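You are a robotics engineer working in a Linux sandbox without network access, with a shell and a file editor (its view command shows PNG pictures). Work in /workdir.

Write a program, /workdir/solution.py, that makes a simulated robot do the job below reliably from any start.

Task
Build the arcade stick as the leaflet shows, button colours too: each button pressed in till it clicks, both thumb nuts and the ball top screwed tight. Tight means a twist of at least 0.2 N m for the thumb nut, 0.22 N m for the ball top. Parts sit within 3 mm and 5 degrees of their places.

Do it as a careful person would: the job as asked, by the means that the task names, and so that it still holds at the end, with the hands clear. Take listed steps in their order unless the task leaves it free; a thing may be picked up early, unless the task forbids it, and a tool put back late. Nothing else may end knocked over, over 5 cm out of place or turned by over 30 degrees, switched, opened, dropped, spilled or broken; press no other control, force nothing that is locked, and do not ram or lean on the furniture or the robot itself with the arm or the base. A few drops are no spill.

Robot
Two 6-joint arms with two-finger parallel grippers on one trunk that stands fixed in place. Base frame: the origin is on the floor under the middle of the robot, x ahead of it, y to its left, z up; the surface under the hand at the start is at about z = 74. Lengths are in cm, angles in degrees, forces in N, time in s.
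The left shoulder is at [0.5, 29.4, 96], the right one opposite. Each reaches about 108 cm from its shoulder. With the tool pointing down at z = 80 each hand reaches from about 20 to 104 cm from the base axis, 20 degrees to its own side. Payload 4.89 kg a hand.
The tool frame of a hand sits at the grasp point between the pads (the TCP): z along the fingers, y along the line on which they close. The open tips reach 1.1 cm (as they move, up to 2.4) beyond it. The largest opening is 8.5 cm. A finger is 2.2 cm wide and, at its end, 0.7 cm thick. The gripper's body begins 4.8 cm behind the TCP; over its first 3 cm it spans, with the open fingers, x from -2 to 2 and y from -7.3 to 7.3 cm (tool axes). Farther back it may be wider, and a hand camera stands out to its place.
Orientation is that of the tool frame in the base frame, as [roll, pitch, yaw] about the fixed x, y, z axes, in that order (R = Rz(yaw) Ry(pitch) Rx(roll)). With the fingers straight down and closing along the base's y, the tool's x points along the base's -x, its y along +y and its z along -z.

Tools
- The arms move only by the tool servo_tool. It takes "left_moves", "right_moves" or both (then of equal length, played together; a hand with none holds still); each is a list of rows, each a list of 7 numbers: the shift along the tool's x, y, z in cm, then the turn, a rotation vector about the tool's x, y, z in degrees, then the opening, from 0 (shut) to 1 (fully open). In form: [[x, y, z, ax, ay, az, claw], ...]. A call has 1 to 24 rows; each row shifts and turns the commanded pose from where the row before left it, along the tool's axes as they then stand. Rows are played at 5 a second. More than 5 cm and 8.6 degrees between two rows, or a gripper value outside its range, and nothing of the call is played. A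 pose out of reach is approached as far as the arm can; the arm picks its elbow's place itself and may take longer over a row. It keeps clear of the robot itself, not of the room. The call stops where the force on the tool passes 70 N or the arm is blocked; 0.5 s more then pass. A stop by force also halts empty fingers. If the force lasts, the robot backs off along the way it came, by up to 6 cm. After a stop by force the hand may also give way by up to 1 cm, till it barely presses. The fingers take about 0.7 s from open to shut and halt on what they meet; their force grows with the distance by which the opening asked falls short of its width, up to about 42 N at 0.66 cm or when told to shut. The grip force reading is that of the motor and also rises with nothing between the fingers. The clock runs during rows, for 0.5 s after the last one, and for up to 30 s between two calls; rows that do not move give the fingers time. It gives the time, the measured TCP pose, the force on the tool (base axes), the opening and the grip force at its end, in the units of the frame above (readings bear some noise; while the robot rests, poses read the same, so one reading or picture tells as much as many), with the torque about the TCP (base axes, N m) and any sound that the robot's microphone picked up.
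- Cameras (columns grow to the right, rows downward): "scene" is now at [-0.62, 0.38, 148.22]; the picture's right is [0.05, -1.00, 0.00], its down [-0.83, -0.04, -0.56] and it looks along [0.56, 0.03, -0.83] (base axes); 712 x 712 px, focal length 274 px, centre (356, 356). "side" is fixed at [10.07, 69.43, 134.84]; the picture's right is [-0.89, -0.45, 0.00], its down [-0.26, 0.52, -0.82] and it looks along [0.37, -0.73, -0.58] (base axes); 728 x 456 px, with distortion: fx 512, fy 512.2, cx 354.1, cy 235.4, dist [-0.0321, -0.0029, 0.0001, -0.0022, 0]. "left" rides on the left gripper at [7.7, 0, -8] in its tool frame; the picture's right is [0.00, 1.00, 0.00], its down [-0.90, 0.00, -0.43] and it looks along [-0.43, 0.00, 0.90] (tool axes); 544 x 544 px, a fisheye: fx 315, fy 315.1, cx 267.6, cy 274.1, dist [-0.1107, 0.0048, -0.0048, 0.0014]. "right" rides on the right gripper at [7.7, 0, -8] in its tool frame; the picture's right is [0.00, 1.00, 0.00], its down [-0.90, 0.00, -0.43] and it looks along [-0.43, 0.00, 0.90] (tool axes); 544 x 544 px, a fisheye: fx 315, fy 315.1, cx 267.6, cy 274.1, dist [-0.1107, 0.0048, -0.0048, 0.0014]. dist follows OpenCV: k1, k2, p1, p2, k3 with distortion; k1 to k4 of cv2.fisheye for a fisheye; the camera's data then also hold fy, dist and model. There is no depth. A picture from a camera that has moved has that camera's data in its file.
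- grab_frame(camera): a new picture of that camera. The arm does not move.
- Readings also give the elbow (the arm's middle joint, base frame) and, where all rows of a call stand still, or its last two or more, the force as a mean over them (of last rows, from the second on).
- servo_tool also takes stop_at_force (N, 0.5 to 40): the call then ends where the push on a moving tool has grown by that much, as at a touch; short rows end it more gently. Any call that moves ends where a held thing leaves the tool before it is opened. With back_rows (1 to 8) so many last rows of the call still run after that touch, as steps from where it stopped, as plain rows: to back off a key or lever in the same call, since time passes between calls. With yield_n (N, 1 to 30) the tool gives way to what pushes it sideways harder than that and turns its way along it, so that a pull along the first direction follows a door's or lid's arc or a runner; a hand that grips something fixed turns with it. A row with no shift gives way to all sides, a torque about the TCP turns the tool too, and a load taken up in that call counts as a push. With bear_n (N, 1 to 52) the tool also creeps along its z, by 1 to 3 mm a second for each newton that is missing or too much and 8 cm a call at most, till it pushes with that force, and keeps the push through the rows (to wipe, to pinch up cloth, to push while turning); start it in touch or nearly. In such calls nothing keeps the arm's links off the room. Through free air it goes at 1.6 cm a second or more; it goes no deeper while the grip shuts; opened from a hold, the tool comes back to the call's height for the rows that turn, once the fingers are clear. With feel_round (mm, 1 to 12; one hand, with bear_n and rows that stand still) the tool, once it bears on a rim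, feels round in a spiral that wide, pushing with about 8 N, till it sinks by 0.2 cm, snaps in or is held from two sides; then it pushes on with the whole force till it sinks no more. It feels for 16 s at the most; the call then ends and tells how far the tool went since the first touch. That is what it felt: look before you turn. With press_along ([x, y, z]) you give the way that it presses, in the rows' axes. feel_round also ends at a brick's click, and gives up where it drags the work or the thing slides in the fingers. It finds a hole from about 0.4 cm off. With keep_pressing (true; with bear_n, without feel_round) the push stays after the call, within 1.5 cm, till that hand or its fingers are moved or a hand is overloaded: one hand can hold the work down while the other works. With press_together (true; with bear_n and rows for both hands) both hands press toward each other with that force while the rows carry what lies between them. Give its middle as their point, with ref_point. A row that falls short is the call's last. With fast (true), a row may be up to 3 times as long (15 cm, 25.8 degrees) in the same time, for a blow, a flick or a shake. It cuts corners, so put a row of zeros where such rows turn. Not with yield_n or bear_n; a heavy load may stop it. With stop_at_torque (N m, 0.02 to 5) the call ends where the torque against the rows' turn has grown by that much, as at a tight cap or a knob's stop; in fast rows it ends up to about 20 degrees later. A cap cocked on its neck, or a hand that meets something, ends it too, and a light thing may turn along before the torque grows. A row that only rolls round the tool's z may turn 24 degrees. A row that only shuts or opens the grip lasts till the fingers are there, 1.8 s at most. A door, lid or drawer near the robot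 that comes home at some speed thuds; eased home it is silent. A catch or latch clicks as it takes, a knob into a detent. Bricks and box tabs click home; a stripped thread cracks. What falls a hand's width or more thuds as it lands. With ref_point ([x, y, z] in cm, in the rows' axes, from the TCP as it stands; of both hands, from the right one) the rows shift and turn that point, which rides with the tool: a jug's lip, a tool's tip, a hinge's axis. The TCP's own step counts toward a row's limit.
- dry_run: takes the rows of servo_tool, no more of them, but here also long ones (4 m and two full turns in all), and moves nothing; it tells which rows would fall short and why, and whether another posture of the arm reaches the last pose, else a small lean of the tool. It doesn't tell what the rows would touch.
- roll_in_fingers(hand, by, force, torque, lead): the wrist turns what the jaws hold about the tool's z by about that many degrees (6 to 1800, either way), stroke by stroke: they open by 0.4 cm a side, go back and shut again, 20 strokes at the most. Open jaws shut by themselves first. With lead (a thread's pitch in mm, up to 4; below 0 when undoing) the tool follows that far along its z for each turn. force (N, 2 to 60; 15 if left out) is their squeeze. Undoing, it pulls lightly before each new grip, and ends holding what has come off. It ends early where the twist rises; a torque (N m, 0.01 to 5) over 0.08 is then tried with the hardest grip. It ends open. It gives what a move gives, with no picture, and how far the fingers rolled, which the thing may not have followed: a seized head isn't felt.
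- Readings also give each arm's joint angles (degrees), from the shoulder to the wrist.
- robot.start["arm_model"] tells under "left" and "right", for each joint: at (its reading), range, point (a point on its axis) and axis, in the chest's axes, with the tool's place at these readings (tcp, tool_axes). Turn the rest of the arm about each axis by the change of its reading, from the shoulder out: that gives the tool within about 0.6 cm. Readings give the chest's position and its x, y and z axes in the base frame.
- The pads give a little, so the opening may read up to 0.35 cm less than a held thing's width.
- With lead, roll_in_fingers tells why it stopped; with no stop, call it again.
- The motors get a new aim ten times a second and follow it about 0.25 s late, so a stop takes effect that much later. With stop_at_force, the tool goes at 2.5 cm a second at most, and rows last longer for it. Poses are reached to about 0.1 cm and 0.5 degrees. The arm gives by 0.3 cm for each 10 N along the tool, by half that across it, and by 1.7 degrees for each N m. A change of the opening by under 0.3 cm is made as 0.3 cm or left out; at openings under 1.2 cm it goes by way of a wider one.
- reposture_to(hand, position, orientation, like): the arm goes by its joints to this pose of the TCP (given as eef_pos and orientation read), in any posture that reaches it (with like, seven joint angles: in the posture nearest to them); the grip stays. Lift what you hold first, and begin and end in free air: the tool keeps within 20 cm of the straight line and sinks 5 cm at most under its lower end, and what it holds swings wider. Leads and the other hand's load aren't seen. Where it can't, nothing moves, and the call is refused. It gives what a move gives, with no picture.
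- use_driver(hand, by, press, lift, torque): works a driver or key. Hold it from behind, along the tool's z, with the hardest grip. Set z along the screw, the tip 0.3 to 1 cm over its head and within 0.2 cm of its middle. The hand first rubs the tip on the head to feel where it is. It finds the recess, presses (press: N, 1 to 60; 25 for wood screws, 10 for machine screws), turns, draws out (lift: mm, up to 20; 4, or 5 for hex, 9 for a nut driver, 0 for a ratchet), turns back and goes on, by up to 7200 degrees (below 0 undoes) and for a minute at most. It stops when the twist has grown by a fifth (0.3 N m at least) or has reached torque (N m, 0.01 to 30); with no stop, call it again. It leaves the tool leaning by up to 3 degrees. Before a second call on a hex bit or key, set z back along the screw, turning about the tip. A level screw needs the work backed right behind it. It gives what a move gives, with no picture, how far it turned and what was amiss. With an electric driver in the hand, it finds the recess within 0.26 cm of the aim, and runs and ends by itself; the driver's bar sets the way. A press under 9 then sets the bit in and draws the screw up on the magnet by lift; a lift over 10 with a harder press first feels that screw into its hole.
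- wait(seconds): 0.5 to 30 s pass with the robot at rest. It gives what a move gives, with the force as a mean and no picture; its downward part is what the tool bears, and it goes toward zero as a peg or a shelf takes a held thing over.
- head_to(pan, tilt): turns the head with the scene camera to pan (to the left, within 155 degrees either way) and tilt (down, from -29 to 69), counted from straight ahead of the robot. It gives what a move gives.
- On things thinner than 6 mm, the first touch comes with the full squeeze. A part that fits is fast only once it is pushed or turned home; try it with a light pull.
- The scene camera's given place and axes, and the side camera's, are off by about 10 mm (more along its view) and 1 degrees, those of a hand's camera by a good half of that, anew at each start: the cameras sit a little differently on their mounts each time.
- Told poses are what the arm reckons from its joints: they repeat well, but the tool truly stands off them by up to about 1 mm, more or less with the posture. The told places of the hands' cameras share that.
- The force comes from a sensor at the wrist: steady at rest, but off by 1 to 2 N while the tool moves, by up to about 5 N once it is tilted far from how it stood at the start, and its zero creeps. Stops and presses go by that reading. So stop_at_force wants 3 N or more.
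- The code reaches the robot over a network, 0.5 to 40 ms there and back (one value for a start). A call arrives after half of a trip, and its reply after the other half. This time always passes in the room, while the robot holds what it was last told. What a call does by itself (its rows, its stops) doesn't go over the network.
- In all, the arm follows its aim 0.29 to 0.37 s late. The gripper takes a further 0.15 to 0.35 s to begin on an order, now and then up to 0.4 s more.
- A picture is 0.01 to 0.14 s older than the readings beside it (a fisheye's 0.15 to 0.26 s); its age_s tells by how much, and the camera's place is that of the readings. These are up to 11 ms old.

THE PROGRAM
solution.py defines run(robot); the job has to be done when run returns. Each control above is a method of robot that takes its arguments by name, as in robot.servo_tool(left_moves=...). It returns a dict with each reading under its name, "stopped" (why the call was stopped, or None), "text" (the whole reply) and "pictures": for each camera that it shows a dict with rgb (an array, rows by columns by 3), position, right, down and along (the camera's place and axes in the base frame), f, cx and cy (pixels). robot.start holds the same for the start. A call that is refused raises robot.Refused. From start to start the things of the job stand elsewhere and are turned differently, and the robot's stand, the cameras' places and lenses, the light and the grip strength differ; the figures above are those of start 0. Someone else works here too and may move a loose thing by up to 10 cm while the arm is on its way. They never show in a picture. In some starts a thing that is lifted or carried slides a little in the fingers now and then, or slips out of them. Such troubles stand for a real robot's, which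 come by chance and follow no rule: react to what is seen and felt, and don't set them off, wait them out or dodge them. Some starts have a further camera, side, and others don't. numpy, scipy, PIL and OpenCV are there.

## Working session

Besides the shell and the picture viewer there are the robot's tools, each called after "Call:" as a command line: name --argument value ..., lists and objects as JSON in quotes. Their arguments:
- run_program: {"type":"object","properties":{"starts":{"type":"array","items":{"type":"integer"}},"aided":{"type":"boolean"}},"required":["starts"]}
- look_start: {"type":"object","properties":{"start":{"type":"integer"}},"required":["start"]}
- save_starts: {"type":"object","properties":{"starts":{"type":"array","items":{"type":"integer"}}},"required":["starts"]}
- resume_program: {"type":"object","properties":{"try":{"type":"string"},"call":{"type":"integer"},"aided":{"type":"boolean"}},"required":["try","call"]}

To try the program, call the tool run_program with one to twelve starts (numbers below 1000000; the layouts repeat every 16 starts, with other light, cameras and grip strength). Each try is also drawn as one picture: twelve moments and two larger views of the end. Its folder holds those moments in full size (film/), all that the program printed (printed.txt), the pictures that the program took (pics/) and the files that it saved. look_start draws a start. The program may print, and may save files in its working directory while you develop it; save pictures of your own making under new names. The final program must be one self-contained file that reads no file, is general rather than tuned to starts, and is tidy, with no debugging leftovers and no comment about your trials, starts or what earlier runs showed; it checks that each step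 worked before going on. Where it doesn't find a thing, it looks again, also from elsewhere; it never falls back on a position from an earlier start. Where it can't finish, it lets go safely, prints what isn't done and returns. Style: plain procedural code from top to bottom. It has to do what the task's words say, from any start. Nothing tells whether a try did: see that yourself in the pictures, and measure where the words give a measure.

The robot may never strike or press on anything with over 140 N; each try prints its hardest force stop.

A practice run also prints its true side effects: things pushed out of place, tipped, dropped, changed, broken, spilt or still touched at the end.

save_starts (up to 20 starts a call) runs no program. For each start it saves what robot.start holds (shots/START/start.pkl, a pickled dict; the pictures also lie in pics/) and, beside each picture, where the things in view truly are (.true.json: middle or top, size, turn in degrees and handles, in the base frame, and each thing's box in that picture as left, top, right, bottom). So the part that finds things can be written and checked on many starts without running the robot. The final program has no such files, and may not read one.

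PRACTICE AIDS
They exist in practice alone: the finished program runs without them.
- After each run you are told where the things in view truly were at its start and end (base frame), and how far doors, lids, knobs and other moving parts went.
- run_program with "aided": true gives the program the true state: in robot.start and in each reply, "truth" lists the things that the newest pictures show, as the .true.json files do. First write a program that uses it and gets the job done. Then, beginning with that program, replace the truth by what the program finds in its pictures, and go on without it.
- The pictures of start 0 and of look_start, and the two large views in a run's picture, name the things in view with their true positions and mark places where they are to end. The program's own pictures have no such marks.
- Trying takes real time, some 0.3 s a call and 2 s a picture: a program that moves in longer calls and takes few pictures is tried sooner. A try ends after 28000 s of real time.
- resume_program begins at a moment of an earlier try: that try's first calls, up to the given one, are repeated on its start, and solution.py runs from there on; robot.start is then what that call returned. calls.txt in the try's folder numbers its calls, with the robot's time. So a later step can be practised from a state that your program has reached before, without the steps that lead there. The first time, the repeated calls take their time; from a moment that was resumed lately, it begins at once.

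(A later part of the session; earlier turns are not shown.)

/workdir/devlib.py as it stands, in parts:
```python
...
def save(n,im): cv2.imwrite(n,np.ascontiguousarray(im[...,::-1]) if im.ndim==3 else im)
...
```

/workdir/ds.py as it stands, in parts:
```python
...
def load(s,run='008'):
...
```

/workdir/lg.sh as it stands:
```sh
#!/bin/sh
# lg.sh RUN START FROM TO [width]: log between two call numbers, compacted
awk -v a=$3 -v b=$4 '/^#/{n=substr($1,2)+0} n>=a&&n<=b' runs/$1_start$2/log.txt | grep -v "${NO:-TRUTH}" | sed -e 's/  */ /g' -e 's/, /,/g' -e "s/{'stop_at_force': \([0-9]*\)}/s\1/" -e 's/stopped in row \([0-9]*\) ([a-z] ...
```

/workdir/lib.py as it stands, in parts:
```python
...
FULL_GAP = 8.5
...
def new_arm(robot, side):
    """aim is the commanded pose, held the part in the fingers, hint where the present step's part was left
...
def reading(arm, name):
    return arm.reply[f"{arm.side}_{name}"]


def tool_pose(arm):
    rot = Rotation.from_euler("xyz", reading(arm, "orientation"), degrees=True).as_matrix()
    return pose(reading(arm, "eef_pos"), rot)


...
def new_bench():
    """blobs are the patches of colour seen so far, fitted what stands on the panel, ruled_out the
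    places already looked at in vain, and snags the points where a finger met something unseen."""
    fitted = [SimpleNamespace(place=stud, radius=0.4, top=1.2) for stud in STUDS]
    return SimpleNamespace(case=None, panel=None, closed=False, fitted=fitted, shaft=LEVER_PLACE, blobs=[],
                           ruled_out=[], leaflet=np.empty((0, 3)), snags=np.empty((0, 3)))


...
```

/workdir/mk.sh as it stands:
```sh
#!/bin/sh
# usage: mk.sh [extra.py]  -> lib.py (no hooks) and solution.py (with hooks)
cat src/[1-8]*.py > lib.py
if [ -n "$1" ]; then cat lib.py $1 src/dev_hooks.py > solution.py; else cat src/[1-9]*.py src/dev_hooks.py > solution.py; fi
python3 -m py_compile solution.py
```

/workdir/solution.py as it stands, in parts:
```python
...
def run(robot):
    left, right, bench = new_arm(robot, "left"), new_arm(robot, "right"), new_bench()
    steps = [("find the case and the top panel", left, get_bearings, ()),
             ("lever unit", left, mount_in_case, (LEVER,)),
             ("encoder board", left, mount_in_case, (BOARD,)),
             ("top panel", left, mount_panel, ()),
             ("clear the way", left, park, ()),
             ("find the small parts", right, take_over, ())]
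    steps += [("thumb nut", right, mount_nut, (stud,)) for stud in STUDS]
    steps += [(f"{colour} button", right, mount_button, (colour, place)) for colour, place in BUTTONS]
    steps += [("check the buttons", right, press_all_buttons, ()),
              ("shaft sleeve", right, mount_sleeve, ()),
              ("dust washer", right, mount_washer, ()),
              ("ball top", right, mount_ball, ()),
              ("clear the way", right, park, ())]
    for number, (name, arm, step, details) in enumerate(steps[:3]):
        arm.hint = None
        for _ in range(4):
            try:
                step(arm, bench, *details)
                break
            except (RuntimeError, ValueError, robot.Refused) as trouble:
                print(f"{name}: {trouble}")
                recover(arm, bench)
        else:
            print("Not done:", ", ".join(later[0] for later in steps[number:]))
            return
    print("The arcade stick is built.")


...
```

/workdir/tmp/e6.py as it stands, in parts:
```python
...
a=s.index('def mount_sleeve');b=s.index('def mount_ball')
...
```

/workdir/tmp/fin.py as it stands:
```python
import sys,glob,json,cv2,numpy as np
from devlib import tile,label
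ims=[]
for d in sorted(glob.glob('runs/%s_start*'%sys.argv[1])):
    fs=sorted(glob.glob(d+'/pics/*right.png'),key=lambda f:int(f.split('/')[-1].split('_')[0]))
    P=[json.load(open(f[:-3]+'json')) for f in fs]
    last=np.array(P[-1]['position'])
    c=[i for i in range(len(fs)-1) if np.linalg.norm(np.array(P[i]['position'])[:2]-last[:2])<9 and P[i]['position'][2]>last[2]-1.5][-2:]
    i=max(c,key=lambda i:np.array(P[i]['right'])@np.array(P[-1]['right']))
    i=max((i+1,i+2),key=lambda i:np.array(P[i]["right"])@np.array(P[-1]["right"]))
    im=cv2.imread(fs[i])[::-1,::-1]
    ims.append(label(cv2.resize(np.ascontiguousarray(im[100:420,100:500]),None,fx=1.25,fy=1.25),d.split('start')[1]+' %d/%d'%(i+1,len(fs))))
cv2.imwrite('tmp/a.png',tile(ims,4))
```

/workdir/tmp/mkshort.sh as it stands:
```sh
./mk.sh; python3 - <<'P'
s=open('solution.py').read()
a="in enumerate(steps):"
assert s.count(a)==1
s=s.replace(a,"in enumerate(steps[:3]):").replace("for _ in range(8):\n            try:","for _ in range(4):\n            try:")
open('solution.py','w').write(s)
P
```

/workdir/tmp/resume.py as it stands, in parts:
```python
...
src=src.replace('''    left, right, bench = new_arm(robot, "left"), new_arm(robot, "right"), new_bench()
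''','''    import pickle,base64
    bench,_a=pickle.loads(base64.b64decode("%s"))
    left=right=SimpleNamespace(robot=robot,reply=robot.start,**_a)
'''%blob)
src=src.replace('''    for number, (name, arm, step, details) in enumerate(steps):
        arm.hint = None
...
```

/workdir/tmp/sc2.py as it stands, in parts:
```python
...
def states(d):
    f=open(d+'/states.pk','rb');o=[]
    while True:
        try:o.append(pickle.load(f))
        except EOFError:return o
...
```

Call:
run_program --starts '[3211]' --aided true

```text
start 3211: the program ran to its end; ended at 97 s after 77 calls; force stops 0; side effects: none; picture: runs/041_start3211/film.png
truly, at the start (base frame, cm): encoder board middle [40.0, 8.5, 75.2], turned -90.0 degrees; lever unit middle [38.8, 20.2, 78.6], turned 20.0 degrees; top panel middle [51.5, 35.5, 76.6], turned 0.0 degrees; shaft sleeve middle [33.8, -14.1, 76.2], turned 132.0 degrees; dust washer middle [44.2, -21.5, 75.7], turned -90.0 degrees; thumb nut middle [37.6, -12.7, 75.3], turned 175.0 degrees; thumb nut middle [34.2, 10.1, 75.3], turned 127.0 degrees; ball top middle [43.5, -14.0, 76.3], turned 80.0 degrees; blue arcade button middle [56.6, -15.0, 76.0], turned -90.0 degrees; blue arcade button middle [37.6, -28.2, 76.0], turned 172.0 degrees; red arcade button middle [64.3, -6.8, 76.0], turned 131.0 degrees; red arcade button middle [49.3, -14.1, 76.0], turned 138.0 degrees; yellow arcade button middle [67.6, -23.3, 75.7], turned -154.0 degrees; yellow arcade button middle [43.6, -1.9, 76.0], turned -111.0 degrees; green arcade button middle [56.6, -21.5, 76.0], turned -90.0 degrees; green arcade button middle [62.8, -15.0, 76.0], turned -90.0 degrees
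truly, at the end (base frame, cm): encoder board middle [56.0, 6.0, 76.4], turned -90.0 degrees; lever unit middle [55.5, 17.5, 79.3], turned 0.0 degrees; top panel middle [51.5, 35.5, 76.6], turned 0.0 degrees; shaft sleeve middle [33.8, -14.1, 76.2], turned 132.0 degrees; dust washer middle [44.2, -21.5, 75.7], turned -90.0 degrees; thumb nut middle [37.6, -12.7, 75.3], turned 175.0 degrees; thumb nut middle [34.2, 10.1, 75.3], turned 127.0 degrees; ball top middle [43.5, -14.0, 76.3], turned 80.0 degrees; blue arcade button middle [56.6, -15.0, 76.0], turned -90.0 degrees; blue arcade button middle [37.6, -28.2, 76.0], turned 172.0 degrees; red arcade button middle [64.3, -6.8, 76.0], turned 131.0 degrees; red arcade button middle [49.3, -14.1, 76.0], turned 138.0 degrees; yellow arcade button middle [67.6, -23.3, 75.7], turned -154.0 degrees; yellow arcade button middle [43.6, -1.9, 76.0], turned -111.0 degrees; green arcade button middle [56.6, -21.5, 76.0], turned -90.0 degrees; green arcade button middle [62.8, -15.0, 76.0], turned -90.0 degrees
[#77] The arcade stick is built.
[#77] cpu 9 s, real 118 s
```

```bash
cd /workdir; cat > tmp/res2.py <<'E'
import sys,pickle,base64
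import lib
f=open('runs/041_start3211/states.pk','rb'); S=[]
while True:
    try: S.append(pickle.load(f))
    except EOFError: break
s=S[-1]; a=s['arm']; a['hint']=lib.np.array(eval(sys.argv[1])); a['held']=None
blob=base64.b64encode(pickle.dumps((s['bench'],a))).decode()
src=open('solution.py').read()
src=src.replace('''    left, right, bench = new_arm(robot, "left"), new_arm(robot, "right"), new_bench()
''','''    import pickle,base64
    bench,_a=pickle.loads(base64.b64decode("%s"))
    left=right=SimpleNamespace(robot=robot,reply=robot.start,**_a)
    left.aim=tool_pose(left); left.claw=reading(left,"finger_gap")/FULL_GAP
'''%blob)
src=src.replace('''enumerate(steps[:3]):
        arm.hint = None
''','''enumerate(steps[2:3]):
''').replace("for _ in range(4):\n            try:","for _ in range(%s):\n            try:"%sys.argv[2])
open('solution.py','w').write(src)
E
sh tmp/mkshort.sh; ./py tmp/res2.py "[52.5,6.5,77]" 2
```

```text
(no output)
```

Call:
resume_program --try "040_start3211" --call 73 --aided true

```text
start 3211: the program ran to its end; ended at 160 s after 44 calls; force stops 0; side effects: none; picture: runs/042_start3211/film.png
truly, at the start (base frame, cm): encoder board middle [40.0, 8.5, 75.2], turned -90.0 degrees; lever unit middle [38.8, 20.2, 78.6], turned 20.0 degrees; top panel middle [51.5, 35.5, 76.6], turned 0.0 degrees; shaft sleeve middle [33.8, -14.1, 76.2], turned 132.0 degrees; dust washer middle [44.2, -21.5, 75.7], turned -90.0 degrees; thumb nut middle [37.6, -12.7, 75.3], turned 175.0 degrees; thumb nut middle [34.2, 10.1, 75.3], turned 127.0 degrees; ball top middle [43.5, -14.0, 76.3], turned 80.0 degrees; blue arcade button middle [56.6, -15.0, 76.0], turned -90.0 degrees; blue arcade button middle [37.6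, -28.2, 76.0], turned 172.0 degrees; red arcade button middle [64.3, -6.8, 76.0], turned 131.0 degrees; red arcade button middle [49.3, -14.1, 76.0], turned 138.0 degrees; yellow arcade button middle [67.6, -23.3, 75.7], turned -154.0 degrees; yellow arcade button middle [43.6, -1.9, 76.0], turned -111.0 degrees; green arcade button middle [56.6, -21.5, 76.0], turned -90.0 degrees; green arcade button middle [62.8, -15.0, 76.0], turned -90.0 degrees
truly, at the end (base frame, cm): encoder board middle [56.0, 6.1, 76.4], turned -90.0 degrees; lever unit middle [55.5, 17.5, 79.3], turned 0.0 degrees; top panel middle [51.5, 35.5, 76.6], turned 0.0 degrees; shaft sleeve middle [33.8, -14.1, 76.2], turned 132.0 degrees; dust washer middle [44.2, -21.5, 75.7], turned -90.0 degrees; thumb nut middle [37.6, -12.7, 75.3], turned 175.0 degrees; thumb nut middle [34.2, 10.1, 75.3], turned 127.0 degrees; ball top middle [43.5, -14.0, 76.3], turned 80.0 degrees; blue arcade button middle [56.6, -15.0, 76.0], turned -90.0 degrees; blue arcade button middle [37.6, -28.2, 76.0], turned 172.0 degrees; red arcade button middle [64.3, -6.8, 76.0], turned 131.0 degrees; red arcade button middle [49.3, -14.1, 76.0], turned 138.0 degrees; yellow arcade button middle [67.6, -23.3, 75.7], turned -154.0 degrees; yellow arcade button middle [43.6, -1.9, 76.0], turned -111.0 degrees; green arcade button middle [56.6, -21.5, 76.0], turned -90.0 degrees; green arcade button middle [62.8, -15.0, 76.0], turned -90.0 degrees
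[#44] The arcade stick is built.
[#44] cpu 7 s, real 155 s
```

```bash
cd /workdir; cp tmp/final_a.py solution.py; md5sum solution.py runs/040_start4812/solution.py; NO=XX ./lg.sh 042 3211 0 44 200 | grep -v "dry\|pic " | cut -c1-220 | head -50
```

```text
9818893a0083b12200e240a1876476d2  solution.py
9818893a0083b12200e240a1876476d2  runs/040_start4812/solution.py
 TRUTH encoder board [51.1,6.7,75.9] y-89 t0; lever unit [55.5,17.5,79.3] y0 t0; top panel [51.5,35.5,76.6] y0 t0; shaft sleeve [33.8,-14.1,76.2] y132 t0; dust washer [44.2,-21.5,75.7] y-90 t0; thumb 
#0 STEP mount_in_case ['encoder board']
#2 99 L move<travel<look_closely [52.43,6.55,88.06] y120 g 8.53 0.1 
#4 102 L move<travel<look_closely [52.5,6.48,88.07] y-169 g 8.53 0.1 
 = find_fallen <fetch_flat encoder board [51.08,6.8,75.37] rv[-0.2,0.3,-89.5] sup 1.00 n316 1.7s
#7 105 L move<travel<look_closely [51.12,6.79,88.06] y-169 g 8.53 0.0 
#9 108 L move<travel<look_closely [51.12,6.81,88.05] y120 g 8.53 0.1 
 = fit_flat <fetch_flat encoder board [51.08,6.84,75.4] rv[-0.7,0.2,-89.6] sup 0.98 n313 d[-0.01,0.03,0.03]
 = choose_grip <fetch_flat [50.58,6.83,77.61] rv[0.7,-180.0,-0.0] gap 6.9 room 0.70 cost 1.0
#12 111 L move<travel<grasp [50.55,6.8,85.56] y-179 g 6.91 0.1 
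#13 115 L feel_down<grasp<fetch_flat s5 [50.59,6.81,77.57] y-179 g 6.91 0.0 
#14 117 L set_gap<grasp<fetch_flat [50.6,6.81,77.59] y-179 g 5.39 42.9 
 TRUTH encoder board [51.2,6.9,75.9] y-90 t0
 = work_spot <fetch_flat (array([38.39131836,2.21529878,74.58494805]),np.float64(89.79012114803429))
#16 122 L move<travel<carry [38.41,1.76,78.39] y-90 g 5.39 42.7 
 TRUTH encoder board [38.4,2.3,76.6] y0 t4
#17 124 L feel_down<put_down<fetch_flat s3 [38.41,1.74,77.07] y-90 g 5.39 42.3 TOUCH9
 TRUTH encoder board [38.4,2.3,75.3] y0 t3
#18 125 L set_gap<release<put_down [38.41,1.74,77.08] y-90 g 6.88 0.1 
 TRUTH encoder board [38.4,2.3,75.2] y0 t0
#19 127 L move<release<put_down [38.41,1.76,86.55] y-90 g 6.88 0.0 
#21 130 L move<travel<look_closely [38.38,2.18,86.61] y179 g 8.53 0.0 
#23 132 L move<travel<look_closely [38.4,2.18,86.6] y109 g 8.53 0.1 
 = find_fallen <fetch_flat encoder board [38.35,2.39,74.8] rv[-0.9,0.0,-0.5] sup 0.93 n344 1.7s
#26 135 L move<travel<look_closely [38.35,2.37,86.6] y109 g 8.53 0.1 
#28 138 L move<travel<look_closely [38.36,2.44,86.61] y179 g 8.53 0.1 
 = fit_flat <fetch_flat encoder board [38.38,2.39,74.76] rv[-1.1,-0.1,-0.5] sup 0.94 n348 d[0.04,-0.0,-0.04]
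 = choose_grip <fetch_flat [39.98,2.38,77.06] rv[0.8,180.0,0.0] gap 5.0 room 0.60 cost 0.2
#31 140 L move<travel<grasp [39.96,2.36,85.55] y179 g 5.05 0.0 
#32 144 L feel_down<grasp<fetch_flat s5 [39.96,2.36,77.07] y179 g 5.05 0.1 
#33 145 L set_gap<grasp<fetch_flat [39.96,2.35,77.09] y179 g 3.6 42.8 
 TRUTH encoder board [38.4,2.4,75.2] y0 t0
#34 150 L move<travel<carry [55.91,4.57,80.42] y89 g 3.6 42.7 
 TRUTH encoder board [55.9,6.2,78.5] y-90 t0
 = fit_flat <see_case case [55.99,10.12,79.28] rv[-0.0,-0.0,-90.2] sup 0.71 n61 d[0.07,-0.03,-0.0]
 = fit_held <see_held_flat [55.89,6.19,78.06] rv[0.1,1.0,-90.2] sup 0.70 n113 d[-0.04,0.04,-0.02]
#36 151 L move<mount_in_case [55.95,4.52,80.41] [179.7,0.8,89.7] g 3.6 43.0 
 TRUTH encoder board [56.0,6.1,78.5] y-90 t1
 = fit_flat <see_case case [55.99,10.11,79.27] rv[-0.0,-0.0,-90.2] sup 0.73 n62 d[0.07,-0.04,-0.01]
 = fit_held <see_held_flat [55.97,6.1,78.02] rv[-0.1,0.0,-90.1] sup 0.73 n119 d[0.02,-0.01,-0.01]
#38 153 L move<mount_in_case [55.97,4.52,79.56] [179.7,0.8,89.7] g 3.6 42.7 
 TRUTH encoder board [56.0,6.1,77.7] y-90 t1
#39 155 L feel_down<insert<mount_in_case s3 [55.95,4.5,78.35] [179.7,0.8,89.7] g 3.6 42.9 TOUCH8
 TRUTH encoder board [56.0,6.1,76.4] y-90 t1
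 = insert <mount_in_case 75.96 goal 75.65 enough 76.20
#40 156 L press<mount_in_case {'bear_n': 10,'press_along': [0.013251611112103457,-0.0063317539215941195,0.9998921460313657]} [55.96,4.5,78.28] y89 F [-1.7,0.3,10.5] Tz 0.04 g 3.6 42.6 
 TRUTH encoder board [56.0,6.1,76.4] y-90 t0
#41 158 L set_gap<release<mount_in_case [55.95,4.5,78.28] y89 g 4.56 0.1 
#42 159 L move<release<mount_in_case [55.97,4.47,86.62] y89 Tz -0.02 g 4.56 0.1 
#43 160 L move<mount_in_case [55.96,4.54,87.04] [179.6,0.9,89.8] g 8.53 0.0 
```

```bash
cd /workdir; sed -i 's/^    fs=sorted(glob.glob(d+/    if "Not done" in open(d+"\/printed.txt").read(): continue\n    fs=sorted(glob.glob(d+/; s/tile(ims,4)/tile(ims,3)/' tmp/fin.py; ./py tmp/fin.py 040; cat runs/039_*/printed.txt runs/040_*/printed.txt | cut -c1-75 | sort | uniq -c; python3 -m py_compile solution.py; md5sum solution.py runs/039_start1212/solution.py
```

```text
      1 Not done: encoder board, top panel, clear the way, find the small parts, th
     21 The arcade stick is built.
      2 blue button: the fingers did not shut on the button
      2 encoder board: the encoder board slipped out of the fingers
      6 encoder board: the encoder board was not found
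      1 encoder board: the fingers did not shut on the encoder board
      1 green button: the fingers did not shut on the button
      2 lever unit: the lever unit slipped out of the fingers
      1 red button: the button sits askew in the fingers
      2 thumb nut: a finger met something beside the thumb nut
      1 thumb nut: the fingers did not shut on the thumb nut
      2 thumb nut: the thumb nut slipped out of the fingers
      1 white button: the fingers did not shut on the small button
9818893a0083b12200e240a1876476d2  solution.py
9818893a0083b12200e240a1876476d2  runs/039_start1212/solution.py
```

View /workdir/tmp/a.png

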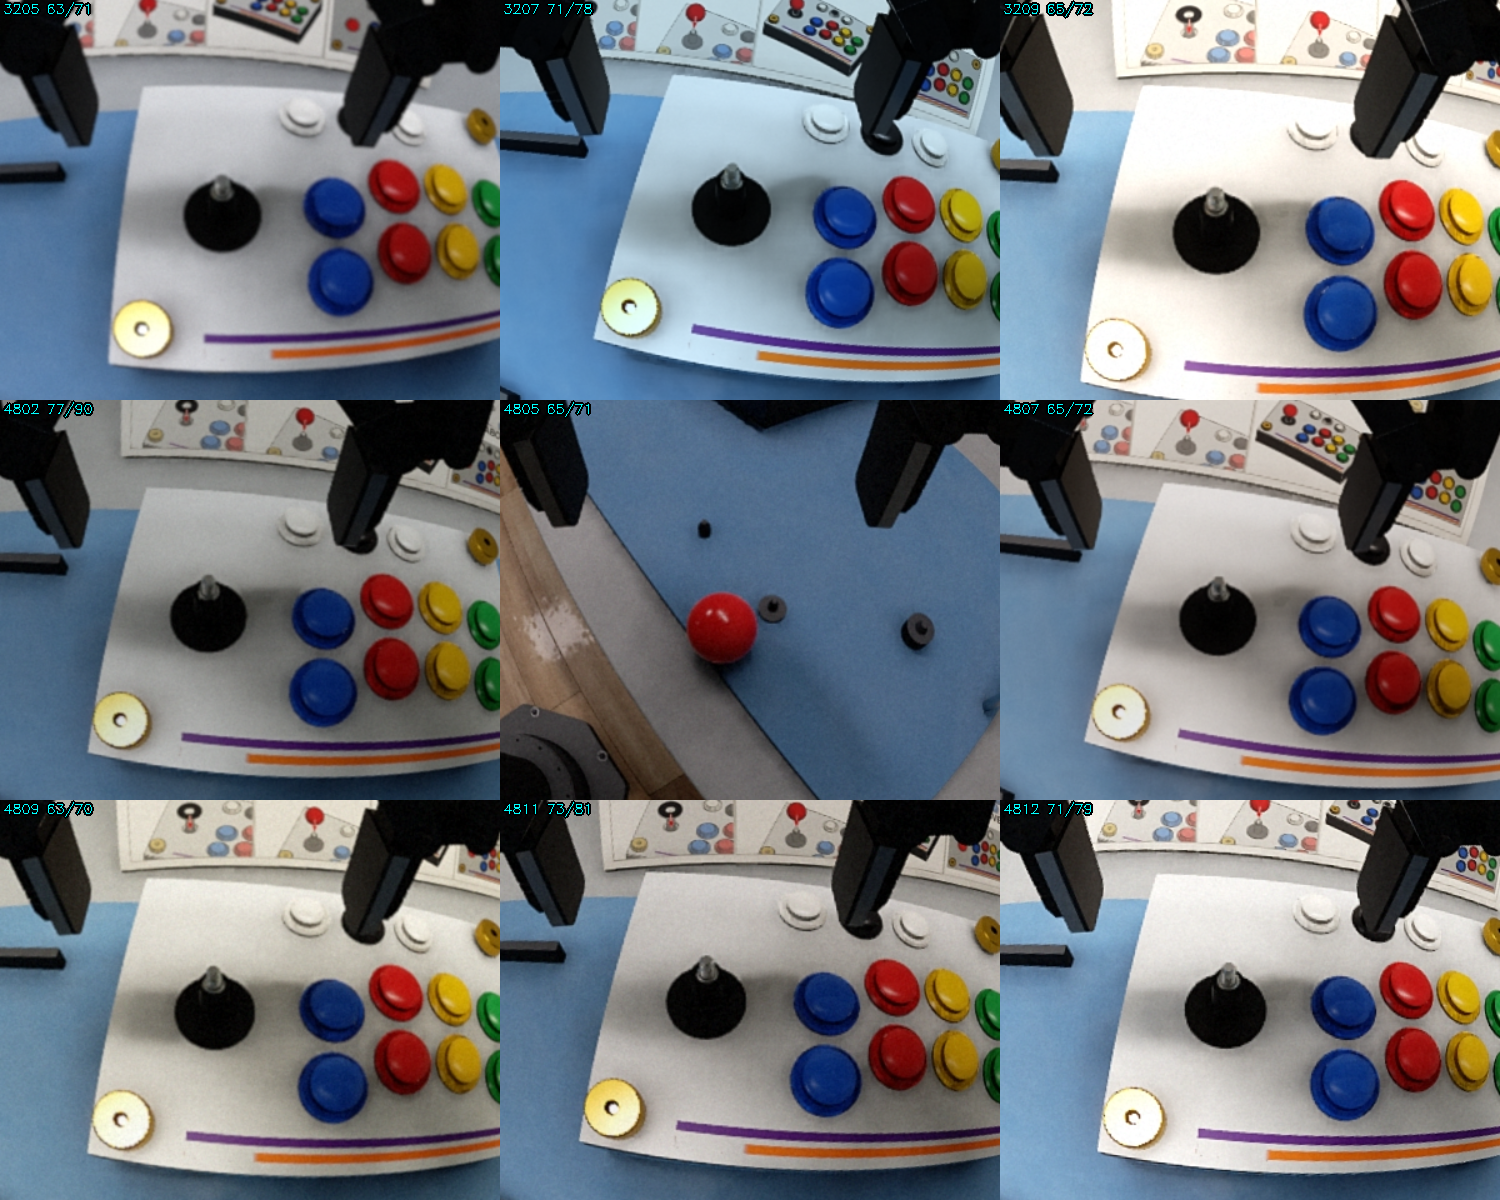

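```bash
cd /workdir && md5sum solution.py tmp/final_a.py && wc -l solution.py && python -m py_compile solution.py && ls runs/040_start4805/pics/*right.png | sed -n 56,71p
```

```text
9818893a0083b12200e240a1876476d2  solution.py
9818893a0083b12200e240a1876476d2  tmp/final_a.py
1683 solution.py
runs/040_start4805/pics/635_right.png
runs/040_start4805/pics/637_right.png
runs/040_start4805/pics/640_right.png
runs/040_start4805/pics/642_right.png
runs/040_start4805/pics/645_right.png
runs/040_start4805/pics/647_right.png
runs/040_start4805/pics/656_right.png
runs/040_start4805/pics/663_right.png
runs/040_start4805/pics/665_right.png
runs/040_start4805/pics/668_right.png
runs/040_start4805/pics/670_right.png
runs/040_start4805/pics/673_right.png
runs/040_start4805/pics/676_right.png
runs/040_start4805/pics/679_right.png
runs/040_start4805/pics/682_right.png
runs/040_start4805/pics/690_right.png
```

```bash
cd /workdir && python - <<'E'
from PIL import Image, ImageDraw
ns=[642,645,647,656,663,665]
im=Image.new('RGB',(544*3,544*2))
for i,n in enumerate(ns):
    t=Image.open(f'runs/040_start4805/pics/{n}_right.png').convert('RGB')
    ImageDraw.Draw(t).text((5,5),str(n),fill=(255,0,0))
    im.paste(t,((i%3)*544,(i//3)*544))
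im.save('tmp/b4805.png')
E
tail -40 runs/040_start4805/printed.txt
```

```text
encoder board: the fingers did not shut on the encoder board
The arcade stick is built.
```

View /workdir/tmp/b4805.png

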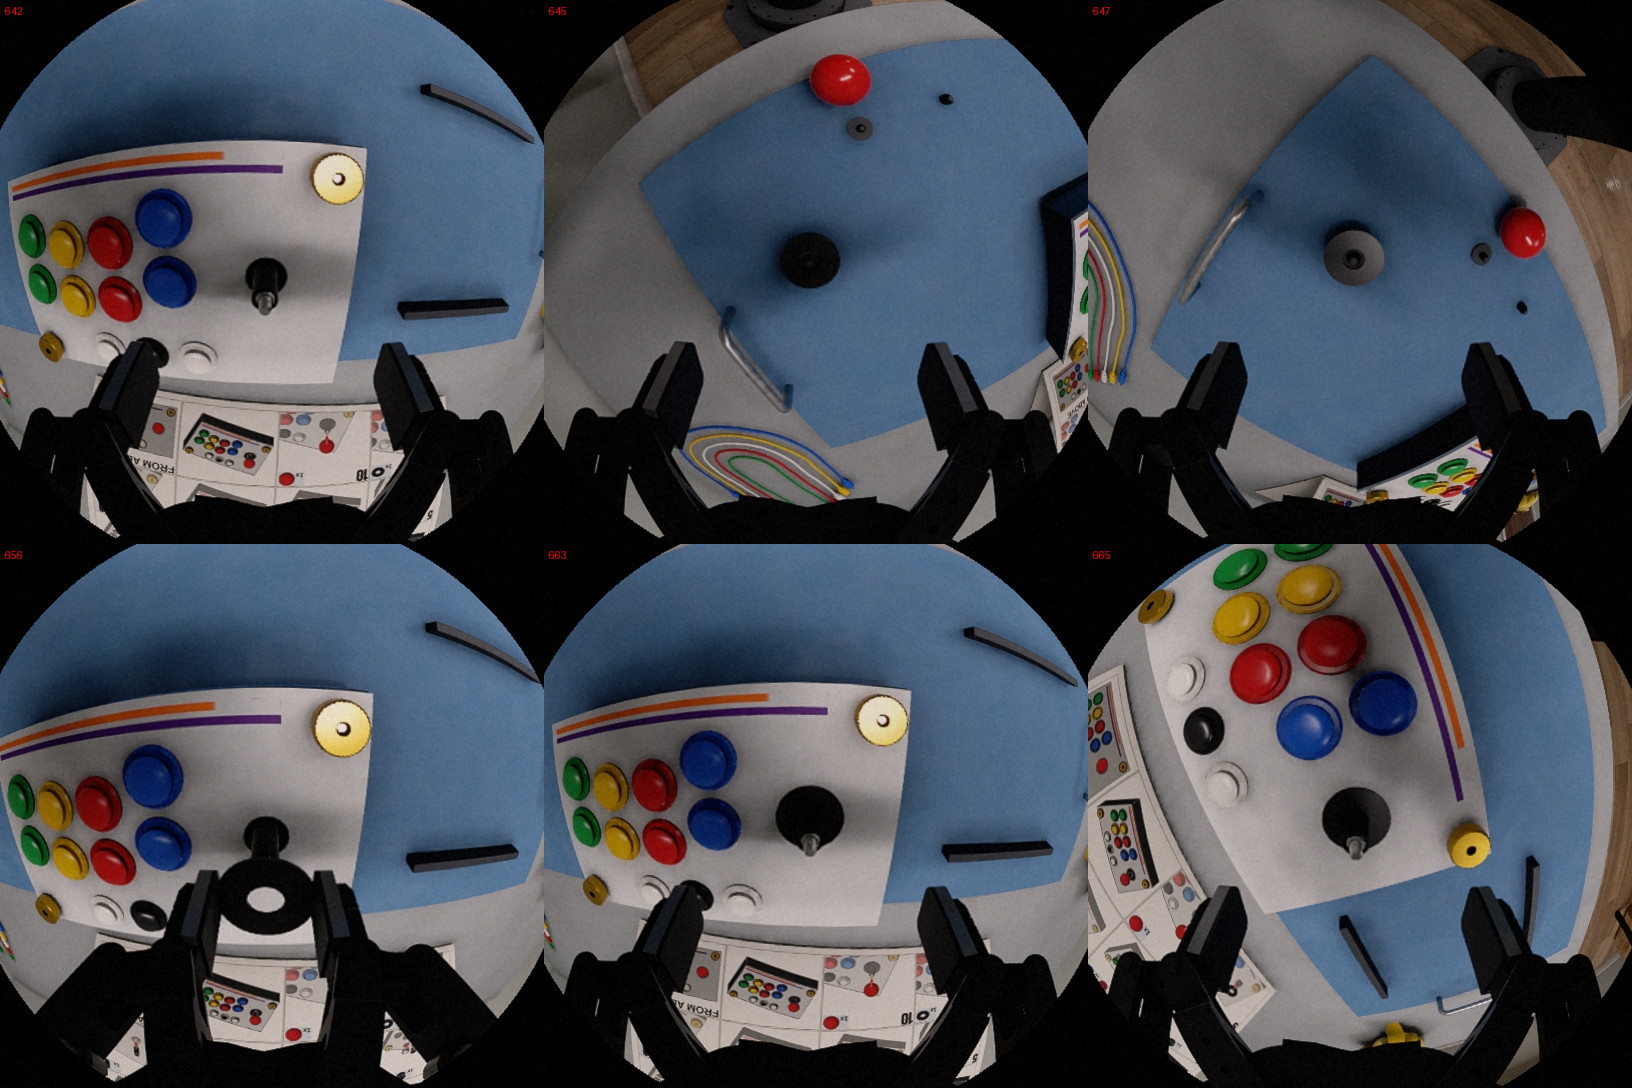

